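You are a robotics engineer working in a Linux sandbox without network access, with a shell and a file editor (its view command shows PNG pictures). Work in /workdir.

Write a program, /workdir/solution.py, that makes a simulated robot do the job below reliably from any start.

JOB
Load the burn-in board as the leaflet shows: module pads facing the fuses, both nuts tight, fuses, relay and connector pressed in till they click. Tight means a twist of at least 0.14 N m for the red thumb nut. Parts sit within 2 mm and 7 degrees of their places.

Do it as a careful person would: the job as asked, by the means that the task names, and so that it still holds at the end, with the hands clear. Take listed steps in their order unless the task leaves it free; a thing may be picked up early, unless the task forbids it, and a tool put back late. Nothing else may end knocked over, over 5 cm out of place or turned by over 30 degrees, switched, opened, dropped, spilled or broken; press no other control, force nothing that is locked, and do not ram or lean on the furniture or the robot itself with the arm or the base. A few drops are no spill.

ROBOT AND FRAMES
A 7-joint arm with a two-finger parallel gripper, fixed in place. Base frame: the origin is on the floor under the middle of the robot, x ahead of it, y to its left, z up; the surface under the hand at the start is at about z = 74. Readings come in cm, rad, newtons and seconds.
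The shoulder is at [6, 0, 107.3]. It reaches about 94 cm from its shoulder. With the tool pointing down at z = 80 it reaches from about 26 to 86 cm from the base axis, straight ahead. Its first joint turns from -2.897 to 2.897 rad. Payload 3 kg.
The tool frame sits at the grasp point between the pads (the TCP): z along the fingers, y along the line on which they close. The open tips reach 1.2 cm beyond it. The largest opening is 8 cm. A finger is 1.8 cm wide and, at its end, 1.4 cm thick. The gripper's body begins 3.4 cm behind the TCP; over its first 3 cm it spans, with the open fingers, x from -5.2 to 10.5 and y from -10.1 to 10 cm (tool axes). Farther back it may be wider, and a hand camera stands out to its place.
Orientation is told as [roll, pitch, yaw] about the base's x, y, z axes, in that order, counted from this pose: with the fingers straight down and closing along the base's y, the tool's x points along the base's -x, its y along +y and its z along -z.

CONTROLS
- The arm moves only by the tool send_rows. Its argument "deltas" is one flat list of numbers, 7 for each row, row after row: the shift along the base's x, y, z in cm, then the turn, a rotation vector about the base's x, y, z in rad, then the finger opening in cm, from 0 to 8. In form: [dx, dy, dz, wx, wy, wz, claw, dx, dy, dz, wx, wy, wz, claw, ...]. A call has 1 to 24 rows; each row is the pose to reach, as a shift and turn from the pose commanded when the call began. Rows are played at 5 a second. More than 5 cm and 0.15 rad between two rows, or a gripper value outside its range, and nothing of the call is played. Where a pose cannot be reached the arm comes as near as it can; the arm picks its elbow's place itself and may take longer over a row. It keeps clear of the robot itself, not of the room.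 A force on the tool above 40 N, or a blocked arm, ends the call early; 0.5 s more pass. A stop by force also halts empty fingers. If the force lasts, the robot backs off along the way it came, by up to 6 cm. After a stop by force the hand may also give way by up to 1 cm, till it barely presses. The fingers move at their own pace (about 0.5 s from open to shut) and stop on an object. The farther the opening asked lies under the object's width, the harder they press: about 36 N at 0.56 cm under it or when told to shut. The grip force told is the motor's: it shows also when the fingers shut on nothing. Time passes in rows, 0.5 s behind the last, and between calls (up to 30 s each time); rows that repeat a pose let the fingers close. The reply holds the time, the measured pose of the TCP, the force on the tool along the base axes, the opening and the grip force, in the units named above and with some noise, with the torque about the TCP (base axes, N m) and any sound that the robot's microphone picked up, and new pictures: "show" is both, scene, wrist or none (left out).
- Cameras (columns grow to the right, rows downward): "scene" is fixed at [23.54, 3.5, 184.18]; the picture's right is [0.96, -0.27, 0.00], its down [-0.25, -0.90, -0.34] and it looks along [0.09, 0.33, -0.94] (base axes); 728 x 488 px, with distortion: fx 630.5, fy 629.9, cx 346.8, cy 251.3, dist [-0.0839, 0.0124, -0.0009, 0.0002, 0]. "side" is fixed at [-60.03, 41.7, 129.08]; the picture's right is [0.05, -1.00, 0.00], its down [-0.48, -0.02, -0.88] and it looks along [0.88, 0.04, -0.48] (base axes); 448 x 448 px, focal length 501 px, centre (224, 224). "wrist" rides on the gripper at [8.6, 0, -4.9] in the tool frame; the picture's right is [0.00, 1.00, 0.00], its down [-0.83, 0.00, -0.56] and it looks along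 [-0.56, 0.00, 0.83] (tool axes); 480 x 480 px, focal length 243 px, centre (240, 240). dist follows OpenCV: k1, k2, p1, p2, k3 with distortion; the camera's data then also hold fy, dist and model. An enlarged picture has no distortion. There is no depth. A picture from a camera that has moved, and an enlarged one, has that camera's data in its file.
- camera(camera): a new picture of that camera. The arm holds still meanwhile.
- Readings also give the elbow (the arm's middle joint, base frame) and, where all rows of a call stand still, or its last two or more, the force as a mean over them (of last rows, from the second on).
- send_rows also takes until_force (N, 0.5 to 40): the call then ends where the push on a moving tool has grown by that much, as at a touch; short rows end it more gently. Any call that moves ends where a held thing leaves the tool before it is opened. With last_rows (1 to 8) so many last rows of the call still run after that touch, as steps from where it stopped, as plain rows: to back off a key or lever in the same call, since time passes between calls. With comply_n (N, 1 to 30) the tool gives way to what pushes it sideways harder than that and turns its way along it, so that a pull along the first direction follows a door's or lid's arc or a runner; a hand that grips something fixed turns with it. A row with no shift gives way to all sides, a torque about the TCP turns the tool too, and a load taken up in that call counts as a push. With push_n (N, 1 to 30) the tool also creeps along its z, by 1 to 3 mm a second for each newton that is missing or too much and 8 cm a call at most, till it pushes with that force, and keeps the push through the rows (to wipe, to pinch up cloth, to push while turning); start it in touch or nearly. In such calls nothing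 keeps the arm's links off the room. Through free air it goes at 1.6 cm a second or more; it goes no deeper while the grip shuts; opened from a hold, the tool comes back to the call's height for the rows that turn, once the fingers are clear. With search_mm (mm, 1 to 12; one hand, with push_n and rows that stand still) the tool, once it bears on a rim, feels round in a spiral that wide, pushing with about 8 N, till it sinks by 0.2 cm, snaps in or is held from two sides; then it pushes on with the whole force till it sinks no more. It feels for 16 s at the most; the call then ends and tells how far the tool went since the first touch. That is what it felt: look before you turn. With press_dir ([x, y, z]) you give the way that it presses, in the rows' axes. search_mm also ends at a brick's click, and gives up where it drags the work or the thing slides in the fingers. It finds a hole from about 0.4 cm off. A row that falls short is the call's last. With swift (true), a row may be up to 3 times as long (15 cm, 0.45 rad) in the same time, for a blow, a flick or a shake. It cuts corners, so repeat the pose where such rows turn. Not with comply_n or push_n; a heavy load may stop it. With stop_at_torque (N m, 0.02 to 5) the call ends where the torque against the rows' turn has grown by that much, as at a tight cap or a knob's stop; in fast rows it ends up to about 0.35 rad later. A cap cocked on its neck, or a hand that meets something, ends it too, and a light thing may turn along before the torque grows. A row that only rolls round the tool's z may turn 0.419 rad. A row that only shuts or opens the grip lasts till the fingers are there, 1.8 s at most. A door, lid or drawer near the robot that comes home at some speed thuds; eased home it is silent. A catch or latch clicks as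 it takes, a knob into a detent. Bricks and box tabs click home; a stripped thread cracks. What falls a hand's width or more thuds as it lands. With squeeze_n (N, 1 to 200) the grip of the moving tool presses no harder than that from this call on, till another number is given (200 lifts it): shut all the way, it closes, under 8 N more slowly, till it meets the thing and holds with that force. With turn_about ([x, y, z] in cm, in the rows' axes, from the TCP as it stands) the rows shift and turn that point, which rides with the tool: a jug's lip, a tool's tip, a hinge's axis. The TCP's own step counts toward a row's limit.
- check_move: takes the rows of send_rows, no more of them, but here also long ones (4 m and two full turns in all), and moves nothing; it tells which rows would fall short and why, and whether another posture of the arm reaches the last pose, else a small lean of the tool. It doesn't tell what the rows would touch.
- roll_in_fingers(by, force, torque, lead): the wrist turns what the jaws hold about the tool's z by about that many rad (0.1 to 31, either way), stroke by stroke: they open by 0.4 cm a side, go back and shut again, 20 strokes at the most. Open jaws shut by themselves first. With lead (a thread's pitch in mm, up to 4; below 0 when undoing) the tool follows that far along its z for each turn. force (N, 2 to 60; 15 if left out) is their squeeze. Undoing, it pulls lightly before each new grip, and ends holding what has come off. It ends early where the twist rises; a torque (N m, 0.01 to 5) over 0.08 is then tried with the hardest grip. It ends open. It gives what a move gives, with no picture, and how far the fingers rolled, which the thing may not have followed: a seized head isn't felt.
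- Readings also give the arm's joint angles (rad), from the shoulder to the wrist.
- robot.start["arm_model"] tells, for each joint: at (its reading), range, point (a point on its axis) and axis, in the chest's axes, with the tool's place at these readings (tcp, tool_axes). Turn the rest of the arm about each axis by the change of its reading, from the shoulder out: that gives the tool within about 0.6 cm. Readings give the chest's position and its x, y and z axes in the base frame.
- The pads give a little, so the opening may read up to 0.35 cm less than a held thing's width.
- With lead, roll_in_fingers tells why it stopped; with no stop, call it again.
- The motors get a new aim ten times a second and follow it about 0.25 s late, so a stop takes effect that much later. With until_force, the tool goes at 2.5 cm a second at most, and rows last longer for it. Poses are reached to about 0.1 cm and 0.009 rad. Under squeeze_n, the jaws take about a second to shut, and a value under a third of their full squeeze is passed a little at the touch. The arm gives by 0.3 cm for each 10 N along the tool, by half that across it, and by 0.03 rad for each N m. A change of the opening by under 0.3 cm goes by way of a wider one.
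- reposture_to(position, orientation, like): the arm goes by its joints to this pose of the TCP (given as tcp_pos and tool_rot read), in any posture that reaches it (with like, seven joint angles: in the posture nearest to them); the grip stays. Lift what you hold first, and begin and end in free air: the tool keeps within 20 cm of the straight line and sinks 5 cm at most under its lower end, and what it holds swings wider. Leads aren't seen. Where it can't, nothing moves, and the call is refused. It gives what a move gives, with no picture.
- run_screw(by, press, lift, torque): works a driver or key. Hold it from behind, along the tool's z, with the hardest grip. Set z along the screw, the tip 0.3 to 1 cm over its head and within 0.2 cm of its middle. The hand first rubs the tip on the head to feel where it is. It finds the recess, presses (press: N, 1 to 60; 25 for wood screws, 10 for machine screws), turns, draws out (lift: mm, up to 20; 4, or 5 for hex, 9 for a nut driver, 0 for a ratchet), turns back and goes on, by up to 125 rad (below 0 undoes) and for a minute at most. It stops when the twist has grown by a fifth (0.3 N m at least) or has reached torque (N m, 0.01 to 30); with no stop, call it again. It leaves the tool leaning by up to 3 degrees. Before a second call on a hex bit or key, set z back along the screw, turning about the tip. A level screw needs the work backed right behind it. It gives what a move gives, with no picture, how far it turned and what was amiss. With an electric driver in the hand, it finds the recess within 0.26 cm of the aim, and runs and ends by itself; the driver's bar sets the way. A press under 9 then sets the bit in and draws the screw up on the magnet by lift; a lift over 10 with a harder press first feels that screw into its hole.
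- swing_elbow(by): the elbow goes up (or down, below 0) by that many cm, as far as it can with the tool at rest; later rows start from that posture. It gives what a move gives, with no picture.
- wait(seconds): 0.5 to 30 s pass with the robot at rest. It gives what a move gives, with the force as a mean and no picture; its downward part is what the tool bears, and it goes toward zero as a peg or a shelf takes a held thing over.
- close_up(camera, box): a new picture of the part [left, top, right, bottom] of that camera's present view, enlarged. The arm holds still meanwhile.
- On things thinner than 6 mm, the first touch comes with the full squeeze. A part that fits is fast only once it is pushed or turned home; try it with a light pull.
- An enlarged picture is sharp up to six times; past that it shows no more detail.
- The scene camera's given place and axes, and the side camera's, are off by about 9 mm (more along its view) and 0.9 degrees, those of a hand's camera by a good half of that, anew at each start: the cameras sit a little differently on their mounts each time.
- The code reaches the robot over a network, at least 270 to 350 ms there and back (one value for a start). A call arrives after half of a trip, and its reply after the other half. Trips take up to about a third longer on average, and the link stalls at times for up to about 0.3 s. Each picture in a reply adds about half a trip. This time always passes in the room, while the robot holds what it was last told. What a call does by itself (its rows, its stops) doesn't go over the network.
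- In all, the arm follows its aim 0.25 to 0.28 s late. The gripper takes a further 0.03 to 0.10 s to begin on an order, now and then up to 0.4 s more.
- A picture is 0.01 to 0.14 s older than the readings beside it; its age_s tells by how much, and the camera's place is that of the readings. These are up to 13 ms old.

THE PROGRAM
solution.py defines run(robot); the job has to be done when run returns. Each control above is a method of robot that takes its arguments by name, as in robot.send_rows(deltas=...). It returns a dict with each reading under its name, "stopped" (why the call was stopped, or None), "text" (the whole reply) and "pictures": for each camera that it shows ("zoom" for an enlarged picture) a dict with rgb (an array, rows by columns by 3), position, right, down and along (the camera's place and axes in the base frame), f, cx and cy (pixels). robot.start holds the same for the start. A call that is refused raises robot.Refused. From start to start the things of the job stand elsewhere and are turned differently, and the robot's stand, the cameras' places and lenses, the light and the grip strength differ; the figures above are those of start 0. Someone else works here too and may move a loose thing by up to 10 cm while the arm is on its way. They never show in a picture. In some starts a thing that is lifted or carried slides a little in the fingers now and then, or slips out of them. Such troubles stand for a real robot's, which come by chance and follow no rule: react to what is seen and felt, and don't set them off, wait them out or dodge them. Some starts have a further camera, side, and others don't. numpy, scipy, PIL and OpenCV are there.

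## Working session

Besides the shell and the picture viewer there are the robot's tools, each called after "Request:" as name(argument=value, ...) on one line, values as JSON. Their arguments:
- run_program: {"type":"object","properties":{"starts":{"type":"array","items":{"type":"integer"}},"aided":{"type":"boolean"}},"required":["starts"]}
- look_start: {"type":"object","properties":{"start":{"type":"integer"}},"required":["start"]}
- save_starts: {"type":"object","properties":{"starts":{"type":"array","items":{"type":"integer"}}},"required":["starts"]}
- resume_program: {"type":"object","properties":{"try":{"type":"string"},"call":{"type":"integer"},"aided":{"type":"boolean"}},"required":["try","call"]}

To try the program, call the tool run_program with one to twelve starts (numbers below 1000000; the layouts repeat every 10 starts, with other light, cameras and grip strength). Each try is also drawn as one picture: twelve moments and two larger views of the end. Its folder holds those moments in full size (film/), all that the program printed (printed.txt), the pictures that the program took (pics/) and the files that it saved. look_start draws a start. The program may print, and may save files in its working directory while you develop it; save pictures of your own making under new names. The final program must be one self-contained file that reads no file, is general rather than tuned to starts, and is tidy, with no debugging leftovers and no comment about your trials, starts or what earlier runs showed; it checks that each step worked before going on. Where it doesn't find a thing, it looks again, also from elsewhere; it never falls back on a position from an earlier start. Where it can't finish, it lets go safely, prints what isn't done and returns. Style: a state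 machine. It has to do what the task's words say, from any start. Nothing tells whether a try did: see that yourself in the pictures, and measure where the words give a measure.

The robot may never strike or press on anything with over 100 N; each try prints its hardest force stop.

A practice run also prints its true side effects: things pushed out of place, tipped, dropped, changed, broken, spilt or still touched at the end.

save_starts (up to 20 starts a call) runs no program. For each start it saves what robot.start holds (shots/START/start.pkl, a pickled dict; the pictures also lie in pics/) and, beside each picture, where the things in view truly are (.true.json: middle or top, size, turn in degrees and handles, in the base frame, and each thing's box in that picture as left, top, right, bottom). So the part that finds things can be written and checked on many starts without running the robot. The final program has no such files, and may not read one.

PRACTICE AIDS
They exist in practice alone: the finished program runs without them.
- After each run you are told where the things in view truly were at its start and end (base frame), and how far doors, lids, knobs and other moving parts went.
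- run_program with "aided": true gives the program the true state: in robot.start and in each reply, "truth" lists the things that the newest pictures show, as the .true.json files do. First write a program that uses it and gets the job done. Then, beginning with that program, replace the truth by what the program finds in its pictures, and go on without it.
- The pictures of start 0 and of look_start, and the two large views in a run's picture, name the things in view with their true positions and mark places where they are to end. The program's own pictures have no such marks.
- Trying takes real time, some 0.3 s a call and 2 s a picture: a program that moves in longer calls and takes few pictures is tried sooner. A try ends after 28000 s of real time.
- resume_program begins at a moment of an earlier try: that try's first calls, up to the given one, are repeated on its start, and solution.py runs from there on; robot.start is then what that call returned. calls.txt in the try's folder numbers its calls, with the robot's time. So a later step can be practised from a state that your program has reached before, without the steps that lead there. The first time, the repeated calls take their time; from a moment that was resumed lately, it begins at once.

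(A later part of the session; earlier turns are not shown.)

```bash
cd /workdir; cat src/50_job*
```

```text
# ----------------------------------------------------------------------------------------- job

# Stations for the hand camera: its place in the board's frame, and the hand's yaw, pitch and roll.
OVERVIEW = ((0, -13, 43), 0, 0.2, 0)
CALIBRATION = [((0, 0, 30), 0, 0.55, 0), ((-14, -3, 24), -1.4, 0, 0), ((-16, -14, 28), 0, 0, 0),
               ((0, -10, 26), 0, 0, -0.5), ((0, -9, 17), 0, 0, 0), ((0, -10, 26), 0, 0, 0.5),
               ((16, -14, 28), 0, 0, 0), ((14, -3, 24), 1.4, 0, 0)]
# Where a part is to lie in the tool's frame for the first and for the second of its close-ups.
CLOSE_UPS = [[(7, 0, 11), (4, 7, 11), (4, -7, 11)], [(0, 0, 6), (0, 0, 10)]]
PLATE_WEIGHT = 2.2
# How far a held part is likely to be off, along and about the tool's axes: as a rule, and after a swing.
HELD_SPREAD = np.array([0.08, 0.08, 0.06, 0.005, 0.025, 0.005])
SWUNG_SPREAD = np.array([0.2, 0.06, 0.2, 0.005, 0.15, 0.005])
NUT_LEAD = 0.1 / (2 * np.pi)  # cm for each rad
NUT_GRIP, NUT_OPENING = 1.55, 3.0  # the TCP's height over a nut's foot, and the opening that clears the nut
STROKE_START = -3.4  # the last joint's angle before a stroke on a nut
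QUICK_STROKE, SLOW_STROKE = (5.3, ROW_ROLL), (1.5, 0.07)  # the longest turn in one grip, and its turn a row
NUT_STEP = 0.025  # rad between two readings of the twist
WIGGLE = 0.2  # rad
PRESS_FORCES = (12, 22, 30)
TRIES_A_STEP = 10


class Setback(Exception):
    """Something has not worked; the job goes on by freeing the hand and looking again."""


class Job:
    """The state machine: each state is a method that acts and returns the next state."""

    def __init__(self, robot):
        self.arm = Arm(robot)
        self.world = self.planner = None
        self.done = {}  # the parts that are set in, by the slot's name
        self.slot = self.part = self.move = self.seat = None
        self.held = None  # the pose, in the tool's frame, of the part in the hand
        self.taken_at = self.taken_width = None  # the tool's pose and opening when it closed on that part
        self.onward = None  # the state that follows the pick
        self.tries = self.surveys = 0
        self.misses = 0  # the picks that have failed in a row

    def run(self, state):
        while state:
            try:
                state = state()
            except (Setback, self.arm.robot.Refused, ArithmeticError, LookupError, ValueError, cv2.error) as setback:
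                print(f"{self.slot.name if self.slot else 'setting up'}: {setback}")
                self.tries += 1
                state = None if state == self.finish else self.recover if self.tries < 2 * TRIES_A_STEP else self.finish

    # ---- getting about

    def replan(self, but=None):
        self.planner = Planner(self.arm.kinematics, self.world.terrain(but))

    @property
    def holding(self):
        return self.held is not None and self.arm.width > 0.6 * self.taken_width

    def check(self, stopped):
        """Make sure that a move has run to its end, with the part still in the hand."""
        if self.held is not None and not self.holding:
            raise Setback("the part has slipped out of the fingers")
        if stopped:
            raise Setback(stopped)

    def travel(self, goal):
        """Take the tool through free air to a pose."""
        arm, joints = self.arm, self.planner.joints(goal)
        if joints is None:
            raise Setback("out of reach")
        cargo = () if self.held is None else self.held @ self.part.kind.points
        for _ in range(3):
            self.mend_posture()
            start, end = arm.waypoint(arm.aim, arm.joints), arm.waypoint(goal, joints)
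            self.check(arm.through(self.planner.route(start, end, cargo)))
            if np.abs(arm.pose.step_to(goal) * (1, 1, 1, 15, 15, 15)).max() < 1.2:
                return
        raise Setback("the arm fell short")

    def mend_posture(self):
        """Bring the elbow back up once it has drifted to one side; by the joints only high over the table."""
        arm = self.arm
        if arm.joints[1] > 0.35 and abs(arm.joints[2]) > 0.6:
            self.check(arm.call("swing_elbow", by=20)["stopped"])
        if abs(arm.joints[2]) > 0.9:
            self.check(arm.shift(max(10 - self.planner.headroom(arm.pose, 8), 0)))
            self.check(arm.reposture())

    def view_from(self, point, poses):
        pose = self.planner.vantage(point, poses)
        if pose is None:
            raise Setback("no place to look from")
        if self.held is None:
            self.arm.opening = 8.0
        self.travel(pose)

    def come_down(self, goal, height):
        """Line the open fingers up at a height over a pose, and lower them to it by feel."""
        arm, above = self.arm, goal.raised(height)
        self.check(arm.line(above, 1.0))
        arm.settle(above, 0.08)
        if not arm.shift(goal.pos[2] + 0.3 - arm.pose.pos[2], 0.5, until_force=4):
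            arm.shift(goal.pos[2] - arm.pose.pos[2] - 0.05, 0.2, until_force=3)
        if arm.pose.pos[2] - goal.pos[2] > 0.25:
            raise Setback("the fingers came down on something")

    def go_to_station(self, eye, yaw, pitch, roll, subject=(0, 0, 0)):
        board = self.world.board
        rot = tool_rotation(heading(board.rot[:, 1]) + yaw) @ turn((roll, pitch, 0))
        self.view_from(board @ subject, [Pose(board @ eye - rot @ CAMERA.pos, rot)])

    # ---- states: finding things

    def find_board(self):
        """Find the board roughly, in the scene picture or else by looking round from the hand."""
        score, board = spot_board(View(self.arm.robot.camera(camera="scene")["pictures"]["scene"]))
        guesses = [board] if score > 0.2 else []
        guesses += [flat_pose(6 + 50 * np.cos(azimuth), 50 * np.sin(azimuth), TABLE_GUESS + 8, azimuth - np.pi / 2)
                    for azimuth in (0, 0.8, -0.8, 1.6, -1.6)]
        for guess in guesses:
            self.world = World(guess)
            self.replan()
            self.go_to_station(*OVERVIEW)
            view = self.arm.look()
            score, board = spot_board(view)
            if score > 0.3:
                self.world = World(board)
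                self.arm.gain = self.arm.gain * white_balance(view, board)
                return self.calibrate
        raise Setback("the board is not in sight")

    def calibrate(self):
        """Work out how the hand camera sits, from views of the board."""
        self.replan()
        views = []
        for station in CALIBRATION:
            self.go_to_station(*station)
            views.append(self.arm.look(self.world.board.pos, 16))
        result = calibrate(views, self.world.board)
        if result is None:
            raise Setback("the camera could not be calibrated")
        self.arm.mount, self.world = result[0], World(result[1])
        return self.survey

    def survey(self):
        """Look over the whole table, each time from other places, and find all that is loose."""
        world, arm, round_ = self.world, self.arm, self.surveys
        self.surveys += 1
        self.replan()
        self.go_to_station(*OVERVIEW)
        views = [arm.look()]
        if not world.find_board(views[0]):
            raise Setback("the board is not where it was")
        if self.done:
            views.append(arm.look(world.board.pos, 15))
            world.drop_absent(views[-1])
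            self.done = {name: part for name, part in self.done.items() if part in world.parts}
        for x in (-28, 28):
            aside = (0, 9, -9)[round_ % 3]
            self.go_to_station((x + aside, -7, 45 - abs(aside)), aside * 0.04, 0.25, 0, (x, 0, 0))
            views.append(arm.look())
            views += [arm.look(world.board @ (x + dx, y, -1), 18) for dx in (-14, 14) for y in (-12, 13)]
        if not world.find_fixtures(views) and round_ < 2 and not self.done:
            raise Setback("a tray or the leaflet is not in sight")
        world.parts = [part for part in world.parts if part.installed]
        world.find_parts(views)
        world.find_clutter(views)
        return self.choose

    def look_nearby(self):
        """Look for a part round the place where it was last seen."""
        place = self.world.ground.floor(self.part.middle)
        if self.part in self.world.parts:
            self.world.parts.remove(self.part)
        self.replan()
        rot = tool_rotation(self.arm.kinematics.azimuth(place))
        self.view_from(place, [Pose(place - rot @ (0, 0, 28), rot)])
        self.world.find_parts([self.arm.look(), self.arm.look(place, 14)])
        return self.survey if self.world.missing(self.part.kind) else self.choose

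    # ---- states: one part after the other

    def target(self):
        """The pose that the part is to have in its slot."""
        seat = self.world.board @ self.slot.pose
        if self.slot.kind is HOOD:
            module = self.done[self.slot.name.replace("hood", "module")]
            seat = Pose(np.r_[(module.pose @ (LENS, 0, 2))[:2], seat.pos[2]], seat.rot)
        return seat

    def plan(self, part, staging):
        """The best move for a part into the slot, or else, if allowed, to a better place."""
        self.replan(but=part)
        kind, facing = part.kind, self.arm.aim.rot[:, 0]
        if self.planner.astride(kind, part.pose):
            # It may have to be twisted loose, so the wrist is to be in the middle of its range.
            facing = 8 * tool_rotation(self.arm.kinematics.azimuth(part.middle) + TWIST_MIDDLE)[:, 0]
        targets = [(self.target() @ same, 0) for same in kind.symmetries]
        move, self.onward = self.planner.plan(kind, kind.holds, part.pose, targets, facing, kind.max_lean), self.carry
        if not move and kind in FUSES.values():
            move, self.onward = self.planner.pinching(kind, part.pose, self.target()), self.swing_upright
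        if not move and staging:
            move, self.onward = self.planner.staging(kind, part.pose, facing), self.lay_down
        return move

    def choose(self):
        """Take the leaflet's next step, and the part that is easiest to get for it."""
        slot = next((slot for slot in STEPS if slot.name not in self.done), None)
        self.part = self.seat = None
        if slot is not self.slot:
            self.slot, self.tries, self.arm.snapped = slot, 0, False
        if slot is None or self.tries >= TRIES_A_STEP:
            return self.finish
        if isinstance(slot, Twist):
            return self.reach_nut
        choices = []
        parts = self.world.loose(slot.kind)
        for part in [part for part in parts if self.world.on_board(part) and part.troubles < 3] or parts:
            move = self.plan(part, staging=False)
            choices.append(((move.cost if move else 10) + 3 * part.troubles, len(choices), part, move))
            if choices[-1][0] < 0.5:
                break
        if not choices:
            self.tries += 1
            return self.survey
        self.part, self.move = min(choices)[2:]
        return self.inspect

    def inspect(self):
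        """Place the part exactly from two close-ups, and plan its move."""
        part, arm = self.part, self.arm
        yaw = lean_and_yaw((part.pose @ self.move.grasp).rot)[1] if self.move else arm.kinematics.azimuth(part.middle)
        rot, radius = tool_rotation(yaw), part.kind.shape.radius
        self.replan()
        views = []
        for offsets in CLOSE_UPS:
            self.view_from(part.middle, [Pose(part.middle - rot @ (at + EZ * (radius - 1.5)), rot) for at in offsets])
            views.append(arm.look(part.middle, radius + 2))
        if not self.world.locate(part, views):
            self.world.refuted.append(part)
            raise Setback("the part is not where it was seen")
        self.move = self.plan(part, staging=True)
        if not self.move or self.misses >= 2:
            return self.nudge
        self.seat = None if self.onward == self.lay_down else self.world.board.inv @ self.move.target
        return self.pick

    def nudge(self):
        """Push a part that the fingers cannot get hold of toward the open."""
        arm, part, self.misses = self.arm, self.part, 0
        stroke = None if part.kind is PLATE else self.planner.nudging(part.kind, part.pose)
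        if not stroke:
            raise Setback("no room to take the part")
        start, end = stroke
        self.replan()
        arm.opening = 0
        self.travel(start.raised(4))
        self.come_down(start, 2.5)
        arm.line(arm.aim.shifted(end.pos - start.pos), 0.4, until_force=3)
        part.pose = part.pose.shifted((arm.pose.pos - start.pos) * (1, 1, 0))
        back = arm.aim.shifted(0.3 * unit(start.pos - end.pos))
        self.check(arm.play([back.raised(height) for height in (0, 1, 4)]))
        self.tries += 1
        return self.look_nearby

    def pick(self):
        """Come down round the part, close on it and lift it."""
        arm, part, hold = self.arm, self.part, self.move.hold
        goal = part.pose @ self.move.grasp
        height = (part.pose @ part.kind.points)[:, 2].max() + 0.8 - (goal @ finger_points(hold.width))[:, 2].min()
        self.misses += 1
        self.replan()
        arm.opening = hold.width + PLAY
        self.travel(goal.raised(height + 1.5))
        self.come_down(goal, height)
        self.replan(but=part)
        self.close_on_part()
        self.check(arm.shift(2.0, 0.7))
        self.misses = 0
        return self.work_loose if self.overloaded() else self.onward

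    def close_on_part(self):
        """Shut the fingers, which draws the part to their middle."""
        arm, hold = self.arm, self.move.hold
        arm.grip(0, squeeze_n=hold.squeeze)
        if not -hold.give < arm.width - hold.width < 0.25:
            raise Setback(f"the fingers closed to {arm.width:.2f} cm, not on the part")
        self.taken_at, self.taken_width = arm.pose, arm.width
        held = arm.pose.inv @ self.part.pose
        held = held.swung(align(held.rot @ hold.axis, EY * np.sign(held.rot[1] @ hold.axis)), held @ hold.centre)
        self.held = held.shifted(-EY * (held @ hold.centre)[1])

    def overloaded(self):
        """Whether more than the part hangs on the fingers."""
        arm, weight = self.arm, EZ * PLATE_WEIGHT * (self.part.kind is PLATE)
        if np.linalg.norm(arm.force + weight) < 1.4:
            return False
        arm.call("wait", seconds=0.5)
        return np.linalg.norm(arm.force + weight) > 1.2

    def work_loose(self):
        """Free a part that has caught on its tray by twisting it to and fro, and lay it in the open."""
        arm, part = self.arm, self.part
        twists = np.outer(np.sin(np.arange(1, 17) * np.pi / 4), FREE[5]) * (WIGGLE if part.kind.round else WIGGLE / 8)
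        arm.line(self.taken_at, 0.5, until_force=8)
        for _ in range(3):
            arm.play([arm.aim.nudged(twist) for twist in twists], push_n=5, press_dir=DOWNWARD)
            self.check(arm.shift(0.7, 0.3))
            self.check(arm.play([arm.aim.nudged(twist) for twist in twists]))
< truncated lines 313-318 >
....resting(part.pose.rot, self.planner.spots()[0]))
                    return self.lay_down
            arm.shift(-1.2, 0.3, until_force=6)
        self.let_go()
        raise Setback("the part is caught on something")

    def lay_down(self):
        """Lay the part down at a better place."""
        self.travel((self.move.target @ self.held.inv).raised(2.5))
        self.set_down(self.move.target @ self.held.inv)
        self.tries += 0.5
        return self.choose

    def look_in_hand(self, guesses=None, spread=HELD_SPREAD):
        """See how the part sits in the fingers, where it may have slid down; gives the picture."""
        arm, part = self.arm, self.part
        down = unit(EZ - arm.pose.rot[2])
        guesses = guesses or [self.held.shifted(down * slide) for slide in (0, 0.3, 0.6, 0.9)]
        view = arm.look(arm.pose @ self.held @ part.kind.shape.middle, max(part.kind.shape.radius + 1, 5.5))
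        part.pose = view.tool @ self.held
        if not self.world.locate_in_hand(part, view, [view.tool @ guess for guess in guesses], spread):
            raise Setback("the part does not sit well in the fingers")
        self.held = view.tool.inv @ part.pose
        return view

    def set_down(self, goal):
        """Lower the held part till it touches, about at a pose of the tool, and let it go."""
        arm = self.arm
        if not arm.line(arm.aim.nudged(arm.pose.step_to(goal.raised(0.5))), 0.5, until_force=3):
            arm.settle(goal.raised(0.5), 0.15)
            arm.shift(-1.5, 0.1, until_force=2)
        self.let_go()

    def let_go(self):
        arm = self.arm
        self.part.pose, self.held = arm.pose @ self.held, None
        arm.grip(self.move.hold.width + PLAY)
        self.check(arm.play([arm.aim.raised(height) for height in (0.4, 0.9, 1.5, 3, 5.5)]))

    def swing_upright(self):
        """Hook the fuse's blade under the plate's edge, and draw it round that till it points down."""
        arm, world = self.arm, self.world
        rot = tool_rotation(heading(world.board.rot[:, 1]))

        def station(y, z):
            return Pose(world.board @ (PLATE_EDGE + (0, y, z)) - rot @ (self.held @ PIVOT), rot)

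        self.travel(station(*SWING[0]).raised(1.5))
        if not world.track_board(self.look_in_hand()):
            raise Setback("the board is not where it was")
        arm.play([arm.aim.nudged(arm.pose.step_to(station(*SWING[0])))], squeeze_n=LIGHT_PINCH)
        blocked = any(arm.line(station(y, z), 0.3, until_force=8) for y, z in SWING[1:])
        arm.play([arm.aim] * 2, squeeze_n=FULL_SQUEEZE)
        self.check(blocked and "the fuse has caught on the plate")
        self.held = self.held.swung(align(self.held.rot[:, 2], -EZ), self.held @ PIVOT).shifted(SWING_SLIP)
        self.check(arm.line(station(-3, 1.8)))
        self.look_in_hand([self.held.swung(turn(EY * lag * DEG), self.held @ PIVOT).shifted(EZ * slide)
                           for lag in range(-45, 16, 10) for slide in (0, 0.2)], SWUNG_SPREAD)
        if angle_between(self.held.rot[:, 2], -EZ) > 26 * DEG:
            raise Setback("the fuse has not come upright")
        return self.carry

    def carry(self):
        """Bring the part over its slot, and see how it sits in the hand and where the board is."""
        self.travel(self.seated.raised(self.slot.depth + 3))
        self.check(self.arm.shift(-1.5, 0.5, until_force=5))
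        if self.world.track_board(self.look_in_hand()):
            return self.insert
        self.tries += 1
        return self.follow_board if self.tries < TRIES_A_STEP else self.put_back

    def follow_board(self):
        """Find the board again, with or without a part in the hand."""
        self.replan(but=self.part)
        self.go_to_station(*OVERVIEW)
        if not self.world.find_board(self.arm.look()):
            raise Setback("the board is not in sight")
        self.replan(but=self.part)
        return self.choose if self.held is None else self.carry

    @property
    def seated(self):
        """The tool's pose with the held part in its slot."""
        return self.world.board @ self.seat @ self.held.inv

    @property
    def entered(self):
        return self.arm.snapped or self.arm.pose.pos[2] - self.seated.pos[2] < self.slot.entered

    def insert(self):
        """Lower the part into its slot, feeling for the mouth if it does not go straight in."""
        arm, slot, seated = self.arm, self.slot, self.seated
        mouth = seated.raised(slot.depth + 0.3)
        self.check(arm.line(arm.aim.nudged(arm.pose.step_to(mouth)), 0.5, until_force=5))
        arm.settle(mouth, 0.08 if slot.kind.round else 0.05, tries=3)
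        arm.shift(seated.pos[2] - 0.2 - arm.pose.pos[2], 0.2, until_force=5)
        self.check(None)
        # A straight push comes first, since feeling about would cock a part that is in the mouth already.
        for options in ({}, {"search_mm": 4}):
            if not self.entered:
                arm.bear_down(9, **options)
        if not self.entered:
            raise Setback("the part does not go in")
        if slot.kind is NUT:
            return self.start_nut
        if slot.clicks:
            return self.press
        self.let_go()
        return self.verify

    def start_nut(self):
        """Leave the nut standing on its stud, with the open fingers round it."""
        arm, nut = self.arm, self.part
        nut.pose, self.held = arm.pose @ self.held, None
        arm.grip(NUT_OPENING)
        self.check(arm.line(Pose(nut.pose.pos + EZ * NUT_GRIP, tool_rotation(lean_and_yaw(arm.aim.rot)[1])), 0.5))
        self.look_at_nut(nut)
        return self.check_nut

    def check_nut(self):
        """A nut comes to stand on the start of its thread; upside down it slides on to the plate."""
        nut = self.part
        if self.gap(nut) > 0.85:
            raise Setback("the nut has not gone onto its stud")
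        if self.gap(nut) > 0.25:
            return self.accept
        print(f"{self.slot.name}: it is upside down and has to be turned over")
        nut.pose = nut.pose @ NUT.flip
        self.check(self.arm.shift(3, 1.5))
        self.tries += 1
        return self.choose

    def look_at_nut(self, nut):
        """See how far a nut stands over the plate, looking from the front of the board."""
        arm, world = self.arm, self.world
        yaw = nearest_turn(heading(world.board.rot[:, 1]), arm.kinematics.azimuth(nut.middle))
        swing = yaw - arm.waypoint(arm.aim, arm.joints).yaw
        if abs(swing) > 0.6 or arm.opening < NUT_OPENING:
            self.check(arm.roll(swing, NUT_OPENING))
        view = arm.look(nut.middle, 5.5)
        world.track_board(view)
        seat = min((world.board @ (x, y, PLATE_TOP) for x, y in STUDS), key=lambda seat: np.linalg.norm(seat - nut.middle))
        start = Pose(np.r_[seat[:2], max(nut.pose.pos[2], seat[2])], world.board.rot)
        pose, share = world.fit_on_axis(nut, view, start)
        if share < 0.3:
            raise Setback("the nut is not seen on its stud")
        nut.pose = Pose(np.r_[seat[:2], pose.pos[2]], start.rot)

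    def reach_nut(self):
        """Put the open fingers round a nut on its stud, unless they are there."""
        arm, nut = self.arm, self.done[self.slot.nut]
        if np.linalg.norm(arm.pose.pos - nut.pose.pos - EZ * NUT_GRIP) > 0.5:
            rot = tool_rotation(heading(self.world.board.rot[:, 1]))
            arm.opening = NUT_OPENING
            self.replan()
            self.travel(Pose(nut.pose.pos + EZ * (NUT_GRIP + 2.5), rot))
            self.look_at_nut(nut)
            self.come_down(Pose(nut.pose.pos + EZ * NUT_GRIP, rot), 1.5)
        return self.run_down

    def stroke(self, nut, angle, pace, torque):
        """Take a new grip on a nut and turn it; tells whether the twist has risen to the torque."""
        arm = self.arm
        self.check(arm.roll(min(arm.joints[6] - STROKE_START, angle + 0.3), NUT_OPENING))
        astray = nut.pose.pos + EZ * (NUT_GRIP - NUT_LEAD * angle) - arm.pose.pos
        stopped = arm.roll(-angle, 0, shift=0.7 * astray, pace=pace, stop_at_torque=torque)
        if stopped and "torque" in stopped:
            return True
        self.check(stopped)
        nut.pose = nut.pose.raised(-NUT_LEAD * angle)
        return False

    def gap(self, nut):
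        return (self.world.board.inv @ nut.pose.pos)[2] - PLATE_TOP

    def run_down(self):
        """Spin the nut down its stud, by as many turns as it stands over the plate."""
        nut, (longest, pace), bears = self.done[self.slot.nut], QUICK_STROKE, False
        for _ in range(4):
            if self.gap(nut) < (0.2 if bears else 0.06):
                return self.tighten if self.slot.torque else self.leave_nut
            angle = self.gap(nut) / NUT_LEAD
            strokes = int(np.ceil(angle / longest))
            bears = any(self.stroke(nut, angle / strokes, pace, 0.12) for _ in range(strokes))
            self.look_at_nut(nut)
        raise Setback("the nut does not run down")

    def tighten(self):
        """Turn the nut on, slowly, till the twist has risen to the step's torque and stays there."""
        nut, torque = self.done[self.slot.nut], self.slot.torque
        if not any(self.stroke(nut, *SLOW_STROKE, torque) and self.draw_up(torque) for _ in range(10)):
            raise Setback("the nut does not come tight")
        self.look_at_nut(nut)
        if self.gap(nut) > 0.2:
            raise Setback("the nut has stuck over the plate")
        return self.leave_nut

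    def draw_up(self, torque):
        """Turn a gripped nut by small steps; tells whether the twist, read at rest, reaches the torque."""
        for _ in range(15):
            self.check(self.arm.play([self.arm.aim.nudged(-NUT_STEP * FREE[5])]))
            if self.arm.twist >= torque:
                print(f"{self.slot.name}: {self.arm.twist:.2f} N m")
                return True
        return False

    def leave_nut(self):
        self.arm.opening = NUT_OPENING
        self.check(self.arm.play([self.arm.aim.raised(height) for height in (0, 1.2, 3.5)]))
        self.done[self.slot.name] = self.done[self.slot.nut]
        return self.choose

    def press_till_snap(self, home):
        """Push down, harder and harder, till the part is heard to snap in or the tool sinks past a pose."""
        arm = self.arm
        for force in PRESS_FORCES:
            if not arm.snapped and arm.pose.pos[2] > home.pos[2] - 0.2:
                arm.bear_down(force)
        arm.bear_down(1)

    def press(self):
        """Press the held part home."""
        self.press_till_snap(self.seated)
        self.let_go()
        return self.verify if self.arm.snapped else self.look_at_slot

    def press_on_top(self):
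        """Press a part that stands in its holder home with the shut fingers, which cannot cock it."""
        arm, seat = self.arm, self.world.board @ self.seat
        top = (seat @ self.part.kind.points)[:, 2].max()
        touch = Pose(np.r_[seat.pos[:2], top + TIP], tool_rotation(heading(self.world.board.rot[:, 1])))
        arm.grip(0)
        self.check(arm.line(touch.raised(1.5), 1.5))
        arm.settle(touch.raised(1.5), 0.08)
        arm.shift(-1.7, 0.3, until_force=5)
        self.press_till_snap(touch)
        self.check(arm.shift(5, 1.5))
        arm.grip(NUT_OPENING)
        return self.verify

    def verify(self):
        """See that the part sits in its slot; one that has not been heard to snap in has to sit right down."""
        world, part = self.world, self.part
        view = self.arm.look(part.middle, max(part.kind.shape.radius + 1, 5.5))
        world.track_board(view)
        seat = world.board @ self.seat
        part.pose, share = fit([view], part.kind.shape, seat, SLIDING, others=world.things(but=part))
        leeway = 0.25 if not self.slot.clicks else 0.5 if self.arm.snapped else 0.07
        if share < 0.35 or part.kind.difference(seat, part.pose)[0] > leeway:
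            raise Setback("the part does not sit in its place")
        return self.accept

    def accept(self):
        self.world.install(self.part)
        self.done[self.slot.name] = self.part
        print(f"{self.slot.name}: {'clicked home' if self.slot.clicks and self.arm.snapped else 'in place'}")
        return self.choose

    # ---- states: clearing up

    def recover(self):
        """Draw the hand up, put back what it still holds, and look again."""
        arm = self.arm
        if self.holding and self.tries < TRIES_A_STEP + 3 and not arm.shift(2.5, 0.3, until_force=6):
            return self.put_back
        self.free_hand()
        if self.slot is None:
            return self.survey if self.surveys else self.find_board
        if self.part is None:
            return self.follow_board
        self.part.troubles += 1
        if self.seat and np.linalg.norm(self.part.pose.pos - self.world.board @ self.seat.pos) < 6:
            return self.look_at_slot
        return self.look_nearby if self.part.troubles % 3 else self.survey

    def look_at_slot(self):
        """See whether a part that has left the fingers over its slot has gone into it."""
        world, part, slot = self.world, self.part, self.slot
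        seat, rot = world.board @ self.seat, tool_rotation(heading(world.board.rot[:, 1]))
        self.replan()
        self.view_from(seat.pos, [Pose(seat.pos + EZ * (part.kind.shape.radius / 2 + 8), rot)])
        view = self.arm.look(seat @ part.kind.shape.middle, max(part.kind.shape.radius + 1, 5.5))
        world.track_board(view)
        seat = world.board @ self.seat
        pose, share = world.fit_on_axis(part, view, seat.raised(slot.entered / 2))
        offset = pose.pos - seat.pos
        if share < 0.4 or np.linalg.norm(offset[:2]) > 0.2 or not -0.15 < offset[2] < slot.entered or part.troubles > 4:
            self.seat = None
            return self.look_nearby
        part.pose = pose
        if slot.kind is NUT:
            return self.check_nut
        return self.press_on_top if slot.clicks else self.verify

    def free_hand(self):
        arm = self.arm
        if self.held is not None:
            self.part.pose, self.held = arm.pose @ self.held, None
        if arm.opening < arm.width + 0.1 and arm.width > 0.2:
            arm.grip(arm.width + PLAY)
        arm.shift(4, 0.8, until_force=10)

    def put_back(self):
        """Put the part back where it was taken from."""
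        self.travel(self.taken_at.raised(3))
        self.set_down(self.taken_at)
        self.part.troubles += 1
        return self.look_nearby

    def finish(self):
        """Tell what is not done, and draw the hand away."""
        for slot in STEPS:
            if slot.name not in self.done:
                print(f"not done: {slot.name}")
        if self.holding:
            self.arm.shift(-15, 0.5, until_force=4)
        self.free_hand()
        self.arm.shift(6, 2, until_force=10)


def run(robot):
    job = Job(robot)
    job.run(job.find_board)
```

```bash
cd /workdir; cat src/35_world*
```

```text
# --------------------------------------------------------------------------------------- world

TABLE_COLOUR = np.array([128, 143, 150])
# The rounds of a search for parts: the kinds, how many of their rests, the freedoms of the fit and the least merit.
SEARCHES = [([PLATE], 1, FREE, 0.3), (KINDS, 1, SLIDING, 0.62), (KINDS, None, SLIDING, 0.5),
            ([MODULE], 1, SLIDING, 0.35), (KINDS, None, ROCKING, 0.35)]


def white_balance(view, board):
    """The gains that give the table before and behind the board its usual colour."""
    spots = np.array([(x, y, -BOARD_HEIGHT) for x in range(-12, 13) for y in (-16, -14, -12, 11, 13)])
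    return TABLE_COLOUR / np.maximum(np.median(view.sample(view.project(board @ spots)[None])[0], axis=0), 30)


class Terrain:
    """How high the things stand over each spot of the table."""

    CELL = 0.1
    CORNER, SIZE = np.array([-75, -35]), np.array([1500, 800])

    def __init__(self, table, things, heights=None):
        self.table = table
        self.heights = np.zeros(self.SIZE, np.float32) if heights is None else heights.copy()
        self.widened = {}
        for shape, pose in things:
            self._add(shape, table.inv @ pose)

    def _cells(self, points):
        return np.clip(np.round((points[..., :2] - self.CORNER) / self.CELL).astype(int), 0, self.SIZE - 1)

    def _add(self, shape, pose):
        for index, corners in enumerate(shape.corners):
            cells = self._cells(pose @ corners)
            (x0, y0), (x1, y1) = cells.min(0), cells.max(0) + 1
            spots = np.moveaxis(np.mgrid[x0:x1, y0:y1], 0, -1) * self.CELL + self.CORNER
            origins = pose.inv @ np.concatenate([spots, np.full((*spots.shape[:2], 1), 100)], -1)
            patch = self.heights[x0:x1, y0:y1]
            np.maximum(patch, 100 - shape.entry(index, origins, -pose.rot[2]), out=patch)

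    def heights_within(self, margin):
        if margin not in self.widened:
            size = 2 * round(margin / self.CELL) + 1
            around = cv2.getStructuringElement(cv2.MORPH_ELLIPSE if margin < 1 else cv2.MORPH_RECT, (size, size))
            self.widened[margin] = cv2.dilate(self.heights, around)
        return self.widened[margin]

    def intrusions(self, points, margin):
        """How far each point would have to rise to lie over all that is within margin of it."""
        local = self.table.inv @ points
        return self.heights_within(margin)[tuple(self._cells(local).T)] - local[:, 2]

    def intrusion(self, points, margin):
        return float(self.intrusions(points, margin).max())

    def floor(self, point):
        """The point on the surface that a small part would rest on there."""
        x, y = self._cells(self.table.inv @ point)
        patch = self.heights[max(x - 8, 0):x + 9, max(y - 8, 0):y + 9]
        return np.r_[point[:2], self.table.pos[2] + np.median(patch)]


class Part:
    """One of the parts: where it is, whether it is set in, and how often it has given trouble."""

    def __init__(self, kind, pose):
        self.kind, self.pose = kind, pose
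        self.installed, self.troubles = False, 0

    @property
    def middle(self):
        return self.pose @ self.kind.shape.middle


class World:
    """All that is known to be on the table."""

    def __init__(self, board):
        self.board = self.laid_board = board
        self.table = board.raised(-BOARD_HEIGHT)
        self.fixtures = {shape: board @ usual for shape, _, usual in FIXTURES}
        self.clutter, self.parts, self.refuted = [], [], []
        self.ground = self.lay_ground()

    def lay_ground(self):
        self.laid_board = self.board
        installed = [(part.kind.shape, part.pose) for part in self.parts if part.installed]
        return Terrain(self.table, [(BOARD, self.board), *self.fixtures.items(), *installed])

    def install(self, part):
        part.installed = True
        self.ground = self.lay_ground()

    def things(self, but=None):
        parts = [(part.kind.shape, part.pose) for part in self.parts if part is not but]
        return [(BOARD, self.board), *self.fixtures.items(), *parts]

    def terrain(self, but=None):
        parts = [(part.kind.shape, part.pose) for part in self.loose() if part is not but]
        return Terrain(self.table, parts + self.clutter, self.ground.heights)

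    def loose(self, kind=None):
        return [part for part in self.parts if not part.installed and kind in (None, part.kind)]

    def on_board(self, part):
        return BOARD.distance((self.board.inv @ part.middle * (1, 1, 0))[None])[0] < 0.3

    def missing(self, kind):
        return kind.count - sum(part.kind is kind for part in self.parts)

    def move_board(self, board):
        """Take a new pose for the board, and for all that is set into it."""
        for part in self.parts:
            if part.installed:
                part.pose = board @ self.board.inv @ part.pose
        self.board = board
        if np.abs(self.laid_board.step_to(board) * (1, 1, 1, 10, 10, 10)).max() > 0.08:
            self.ground = self.lay_ground()

    def track_board(self, view, start=None, least=0.33):
        """Follow the board, which slides a little as it is worked on; tells whether it was seen."""
        start = start or self.board
        covers = [part for part in self.parts if part.installed and part.kind is PLATE]
        others = [(part.kind.shape, start @ self.board.inv @ part.pose if part.installed else part.pose)
                  for part in self.parts if part not in covers]
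        shape = COVERED_BOARD if covers else BOARD
        board, share = fit([view], shape, start, SLIDING, (0.5, 0.3, 0.15, 0.1, 0.07), others, (1, 1, 0.01))
        if share > least:
            self.move_board(board)
        return share > least

    def find_board(self, view):
        """Place the board anew from a picture of all of it; tells whether it was seen."""
        guesses = [self.board.nudged(np.r_[0, 0, 0, 0, 0, yaw]) for yaw in np.arange(-30, 31, 3) * DEG]
        return self.track_board(view, least=0.5) or self.track_board(view, search(view, BOARD, guesses, 12)[0][1], 0.5)

    def drop_absent(self, view):
        """Forget the modules that a view of the open board does not show in their sockets."""
        if not any(part.installed and part.kind is PLATE for part in self.parts):
            for part in [part for part in self.parts if part.installed and part.kind is MODULE]:
                if fit([view], MODULE.shape, part.pose, SLIDING, (0.15, 0.1), self.things(but=part), 0.03)[1] < 0.22:
                    self.parts.remove(part)

    def find_fixtures(self, views):
        """Place the trays and the leaflet; tells whether all were seen."""
        shares = []
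        for shape, mark, _ in FIXTURES:
            guesses = [self.fixtures[shape].nudged(np.r_[0, 0, 0, 0, 0, yaw]) for yaw in np.arange(-36, 37, 2) * DEG]
            starts = [self.fixtures[shape], *(search(view, mark, guesses, 14)[0][1] for view in views if view.wide)]
            fits = [fit(views, shape, start, SLIDING, (2, 1, 0.5, 0.25, 0.12)) for start in starts]
            pose, share = max(fits, key=lambda result: result[1])
            if share > 0.3:
                self.fixtures[shape] = pose
            shares.append(share)
        self.ground = self.lay_ground()
        return min(shares) > 0.3

    def unexplained(self, view, colours):
        """For each colour the patches of it in a view that none of the known things accounts for."""
        middle = view.at_height(view.size / 2, self.table.pos[2] + 1)
        scale = view.scale(middle)
        plan = Plan(view, middle, min(0.7 * view.size[0] / scale, 60), min(scale, 10), self.things())
        return {colour: blobs(plan, colour) for colour in colours}

    def best_poses(self, kind, rests, view, point, slack, count, known):
        """The few best (score, pose) of a part resting near a point, each in another rest or yaw."""
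        floor = self.ground.floor(point)
        step = min(15 * DEG, 0.7 / kind.shape.radius)
        guesses = [kind.resting(turn(EZ * yaw) @ rest, floor) for rest in rests for yaw in kind.yaws(rest, step)]
        best = []
        for score, pose in search(view, kind.shape, guesses, slack, known):
            if all(kind.difference(pose, other)[1] > 0.5 for _, other in best):
                best.append((score, pose))
                if len(best) == count:
                    break
        return best

    def put_down(self, kind, pose):
        """The pose moved up or down onto the surface under it."""
        return kind.resting(pose.rot, self.ground.floor(pose @ kind.shape.middle))

    def sightings(self, view, kinds, rests, freedom):
        """(merit, part) for each way to explain a patch of colour in a view as a missing part."""
        kinds = [kind for kind in kinds if self.missing(kind) and view.wide == (kind is PLATE)]
        patches = self.unexplained(view, {cue for kind in kinds for cue in kind.cues}) if kinds else {}
        known = self.things()
        for kind in kinds:
            radius, tried = kind.shape.radius, []
            for patch in (patch for cue in kind.cues for patch in patches[cue]):
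                if not (radius ** 2 / 20 < patch.area < 8 * radius ** 2 and view.shows(view.project(patch.middle), 15)
                        and (self.table.inv @ patch.middle)[1] > TABLE_FRONT
                        and all(np.linalg.norm(patch.middle - other) > 0.6 * radius for other in tried)):
                    continue
                tried.append(patch.middle)
                poses = self.best_poses(kind, kind.rests[:rests], view, patch.middle, 0.8 + 0.5 * radius, 3, known)
                for score, pose in poses:
                    if score > max(0.5 * kind.contrast, 0.8 * poses[0][0]):
                        pose, share = fit([view], kind.shape, self.put_down(kind, pose), freedom,
                                          (0.5, 0.25, 0.12), known)
                        part = Part(kind, kind.squared(pose, self.board.rot[:, 0]))
                        doubt = sum(old.kind is kind and self.overlap(part, old) for old in self.refuted)
                        yield min(score / kind.contrast, 1) * share * 0.75 ** doubt, part

    def find_parts(self, views):
        """Add the missing parts that the views show: first those that plainly rest as usual."""
        for kinds, rests, freedom, least in SEARCHES:
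            found = [sighting for view in views for sighting in self.sightings(view, kinds, rests, freedom)]
            for merit, part in sorted(found, key=lambda sighting: -sighting[0]):
                if merit > least and self.missing(part.kind) and not any(self.overlap(part, old) for old in self.parts):
                    if part.kind is PLATE:
                        part.pose = fit(views, PLATE.shape, part.pose, FREE, (1, 0.5, 0.25, 0.12), self.things())[0]
                    self.parts.append(part)

    def locate(self, part, views):
        """Place a part exactly from close views in two directions; tells whether it is there."""
        kind, others = part.kind, self.things(but=part)
        rests = kind.rests[:1 if kind is PLATE else None]
        guesses = self.best_poses(kind, rests, views[0], part.middle, 2.5, 4, others)
        starts = [part.pose, *(self.put_down(kind, pose) for _, pose in guesses)]
        pose, share = fit_from_many(views, kind.shape, starts, others)
        rests_there = -1.0 < self.terrain(but=part).intrusion(pose @ kind.points, 0.3) < 1.5
        if share < (0.45 if rests_there else 0.7):
            return False
        # The two ends of a round part look alike, so it is taken to point as it did before.
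        along, top = self.board.rot[:, 0], part.pose.rot[:, 2] + 0.4 * EZ
        pose = kind.squared(pose, along, top)
        ups = [(same.rot.T @ rest[2]) for rest in kind.rests for same in kind.symmetries]
        up = pose.rot @ max(ups, key=lambda up: up @ pose.rot[2])
        resting = self.put_down(kind, pose.swung(align(up, EZ), pose @ kind.shape.middle))
        shift, angle = kind.difference(pose, resting)
        if shift < 0.12 and angle * kind.shape.radius < 0.12:
            pose = fit(views, kind.shape, resting, SLIDING, (0.12, 0.07), others)[0]
        part.pose = kind.squared(pose, along, top)
        return True

    def locate_in_hand(self, part, view, guesses, spread):
        """Place a held part exactly, from the best of some guesses; tells whether it was seen.

        `spread` is how far off a guess may be along the tool's axes and about them.
        """
        shape, others, axes = part.kind.shape, self.things(but=part), view.tool.rot.T
        fits = []
        for guess in guesses:
            shifts = np.c_[axes, np.zeros((3, 3))]
            turns = np.c_[np.cross(axes, guess.pos - guess @ shape.middle), axes]
            pose, share = fit([view], shape, guess, np.r_[shifts, turns], (0.25, 0.15, 0.1, 0.06), others, spread)
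            off = np.r_[axes @ (pose @ shape.middle - guess @ shape.middle), axes @ guess.step_to(pose)[3:]]
            strain = np.sum((off / spread) ** 2)
            fits.append((share - 0.02 * strain, pose))
        merit, pose = max(fits, key=lambda result: result[0])
        if merit > 0.3:
            part.pose = pose
        return merit > 0.3

    def fit_on_axis(self, part, view, start):
        """The (pose, share) of a part that may sit higher or lower in its slot, and a little to one side."""
        freedom = np.array([FREE[2], np.r_[view.tool.rot[:, 1], 0, 0, 0]])
        return fit([view], part.kind.shape, start, freedom, (0.5, 0.3, 0.15, 0.07), self.things(but=part))

    @staticmethod
    def overlap(a, b):
        if np.linalg.norm(a.middle - b.middle) > a.kind.shape.radius + b.kind.shape.radius:
            return False
        a, b = sorted((a, b), key=lambda part: part.kind.shape.radius)
        return np.mean(b.kind.shape.distance(b.pose.inv @ a.pose @ a.kind.points) < 0.15) > 0.2

    def find_clutter(self, views):
        """Keep the fingers off whatever else is brightly coloured, such as leads."""
        self.clutter = []
        for view in (view for view in views if not view.wide):
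            for patches in self.unexplained(view, PAINTS).values():
                for patch in (patch for patch in patches if patch.area > 1.5):
                    shape = Shape(box("", 0, 0, *(patch.size + 0.6), -1, 0.3))
                    self.clutter.append((shape, flat_pose(*patch.middle, patch.yaw)))
```

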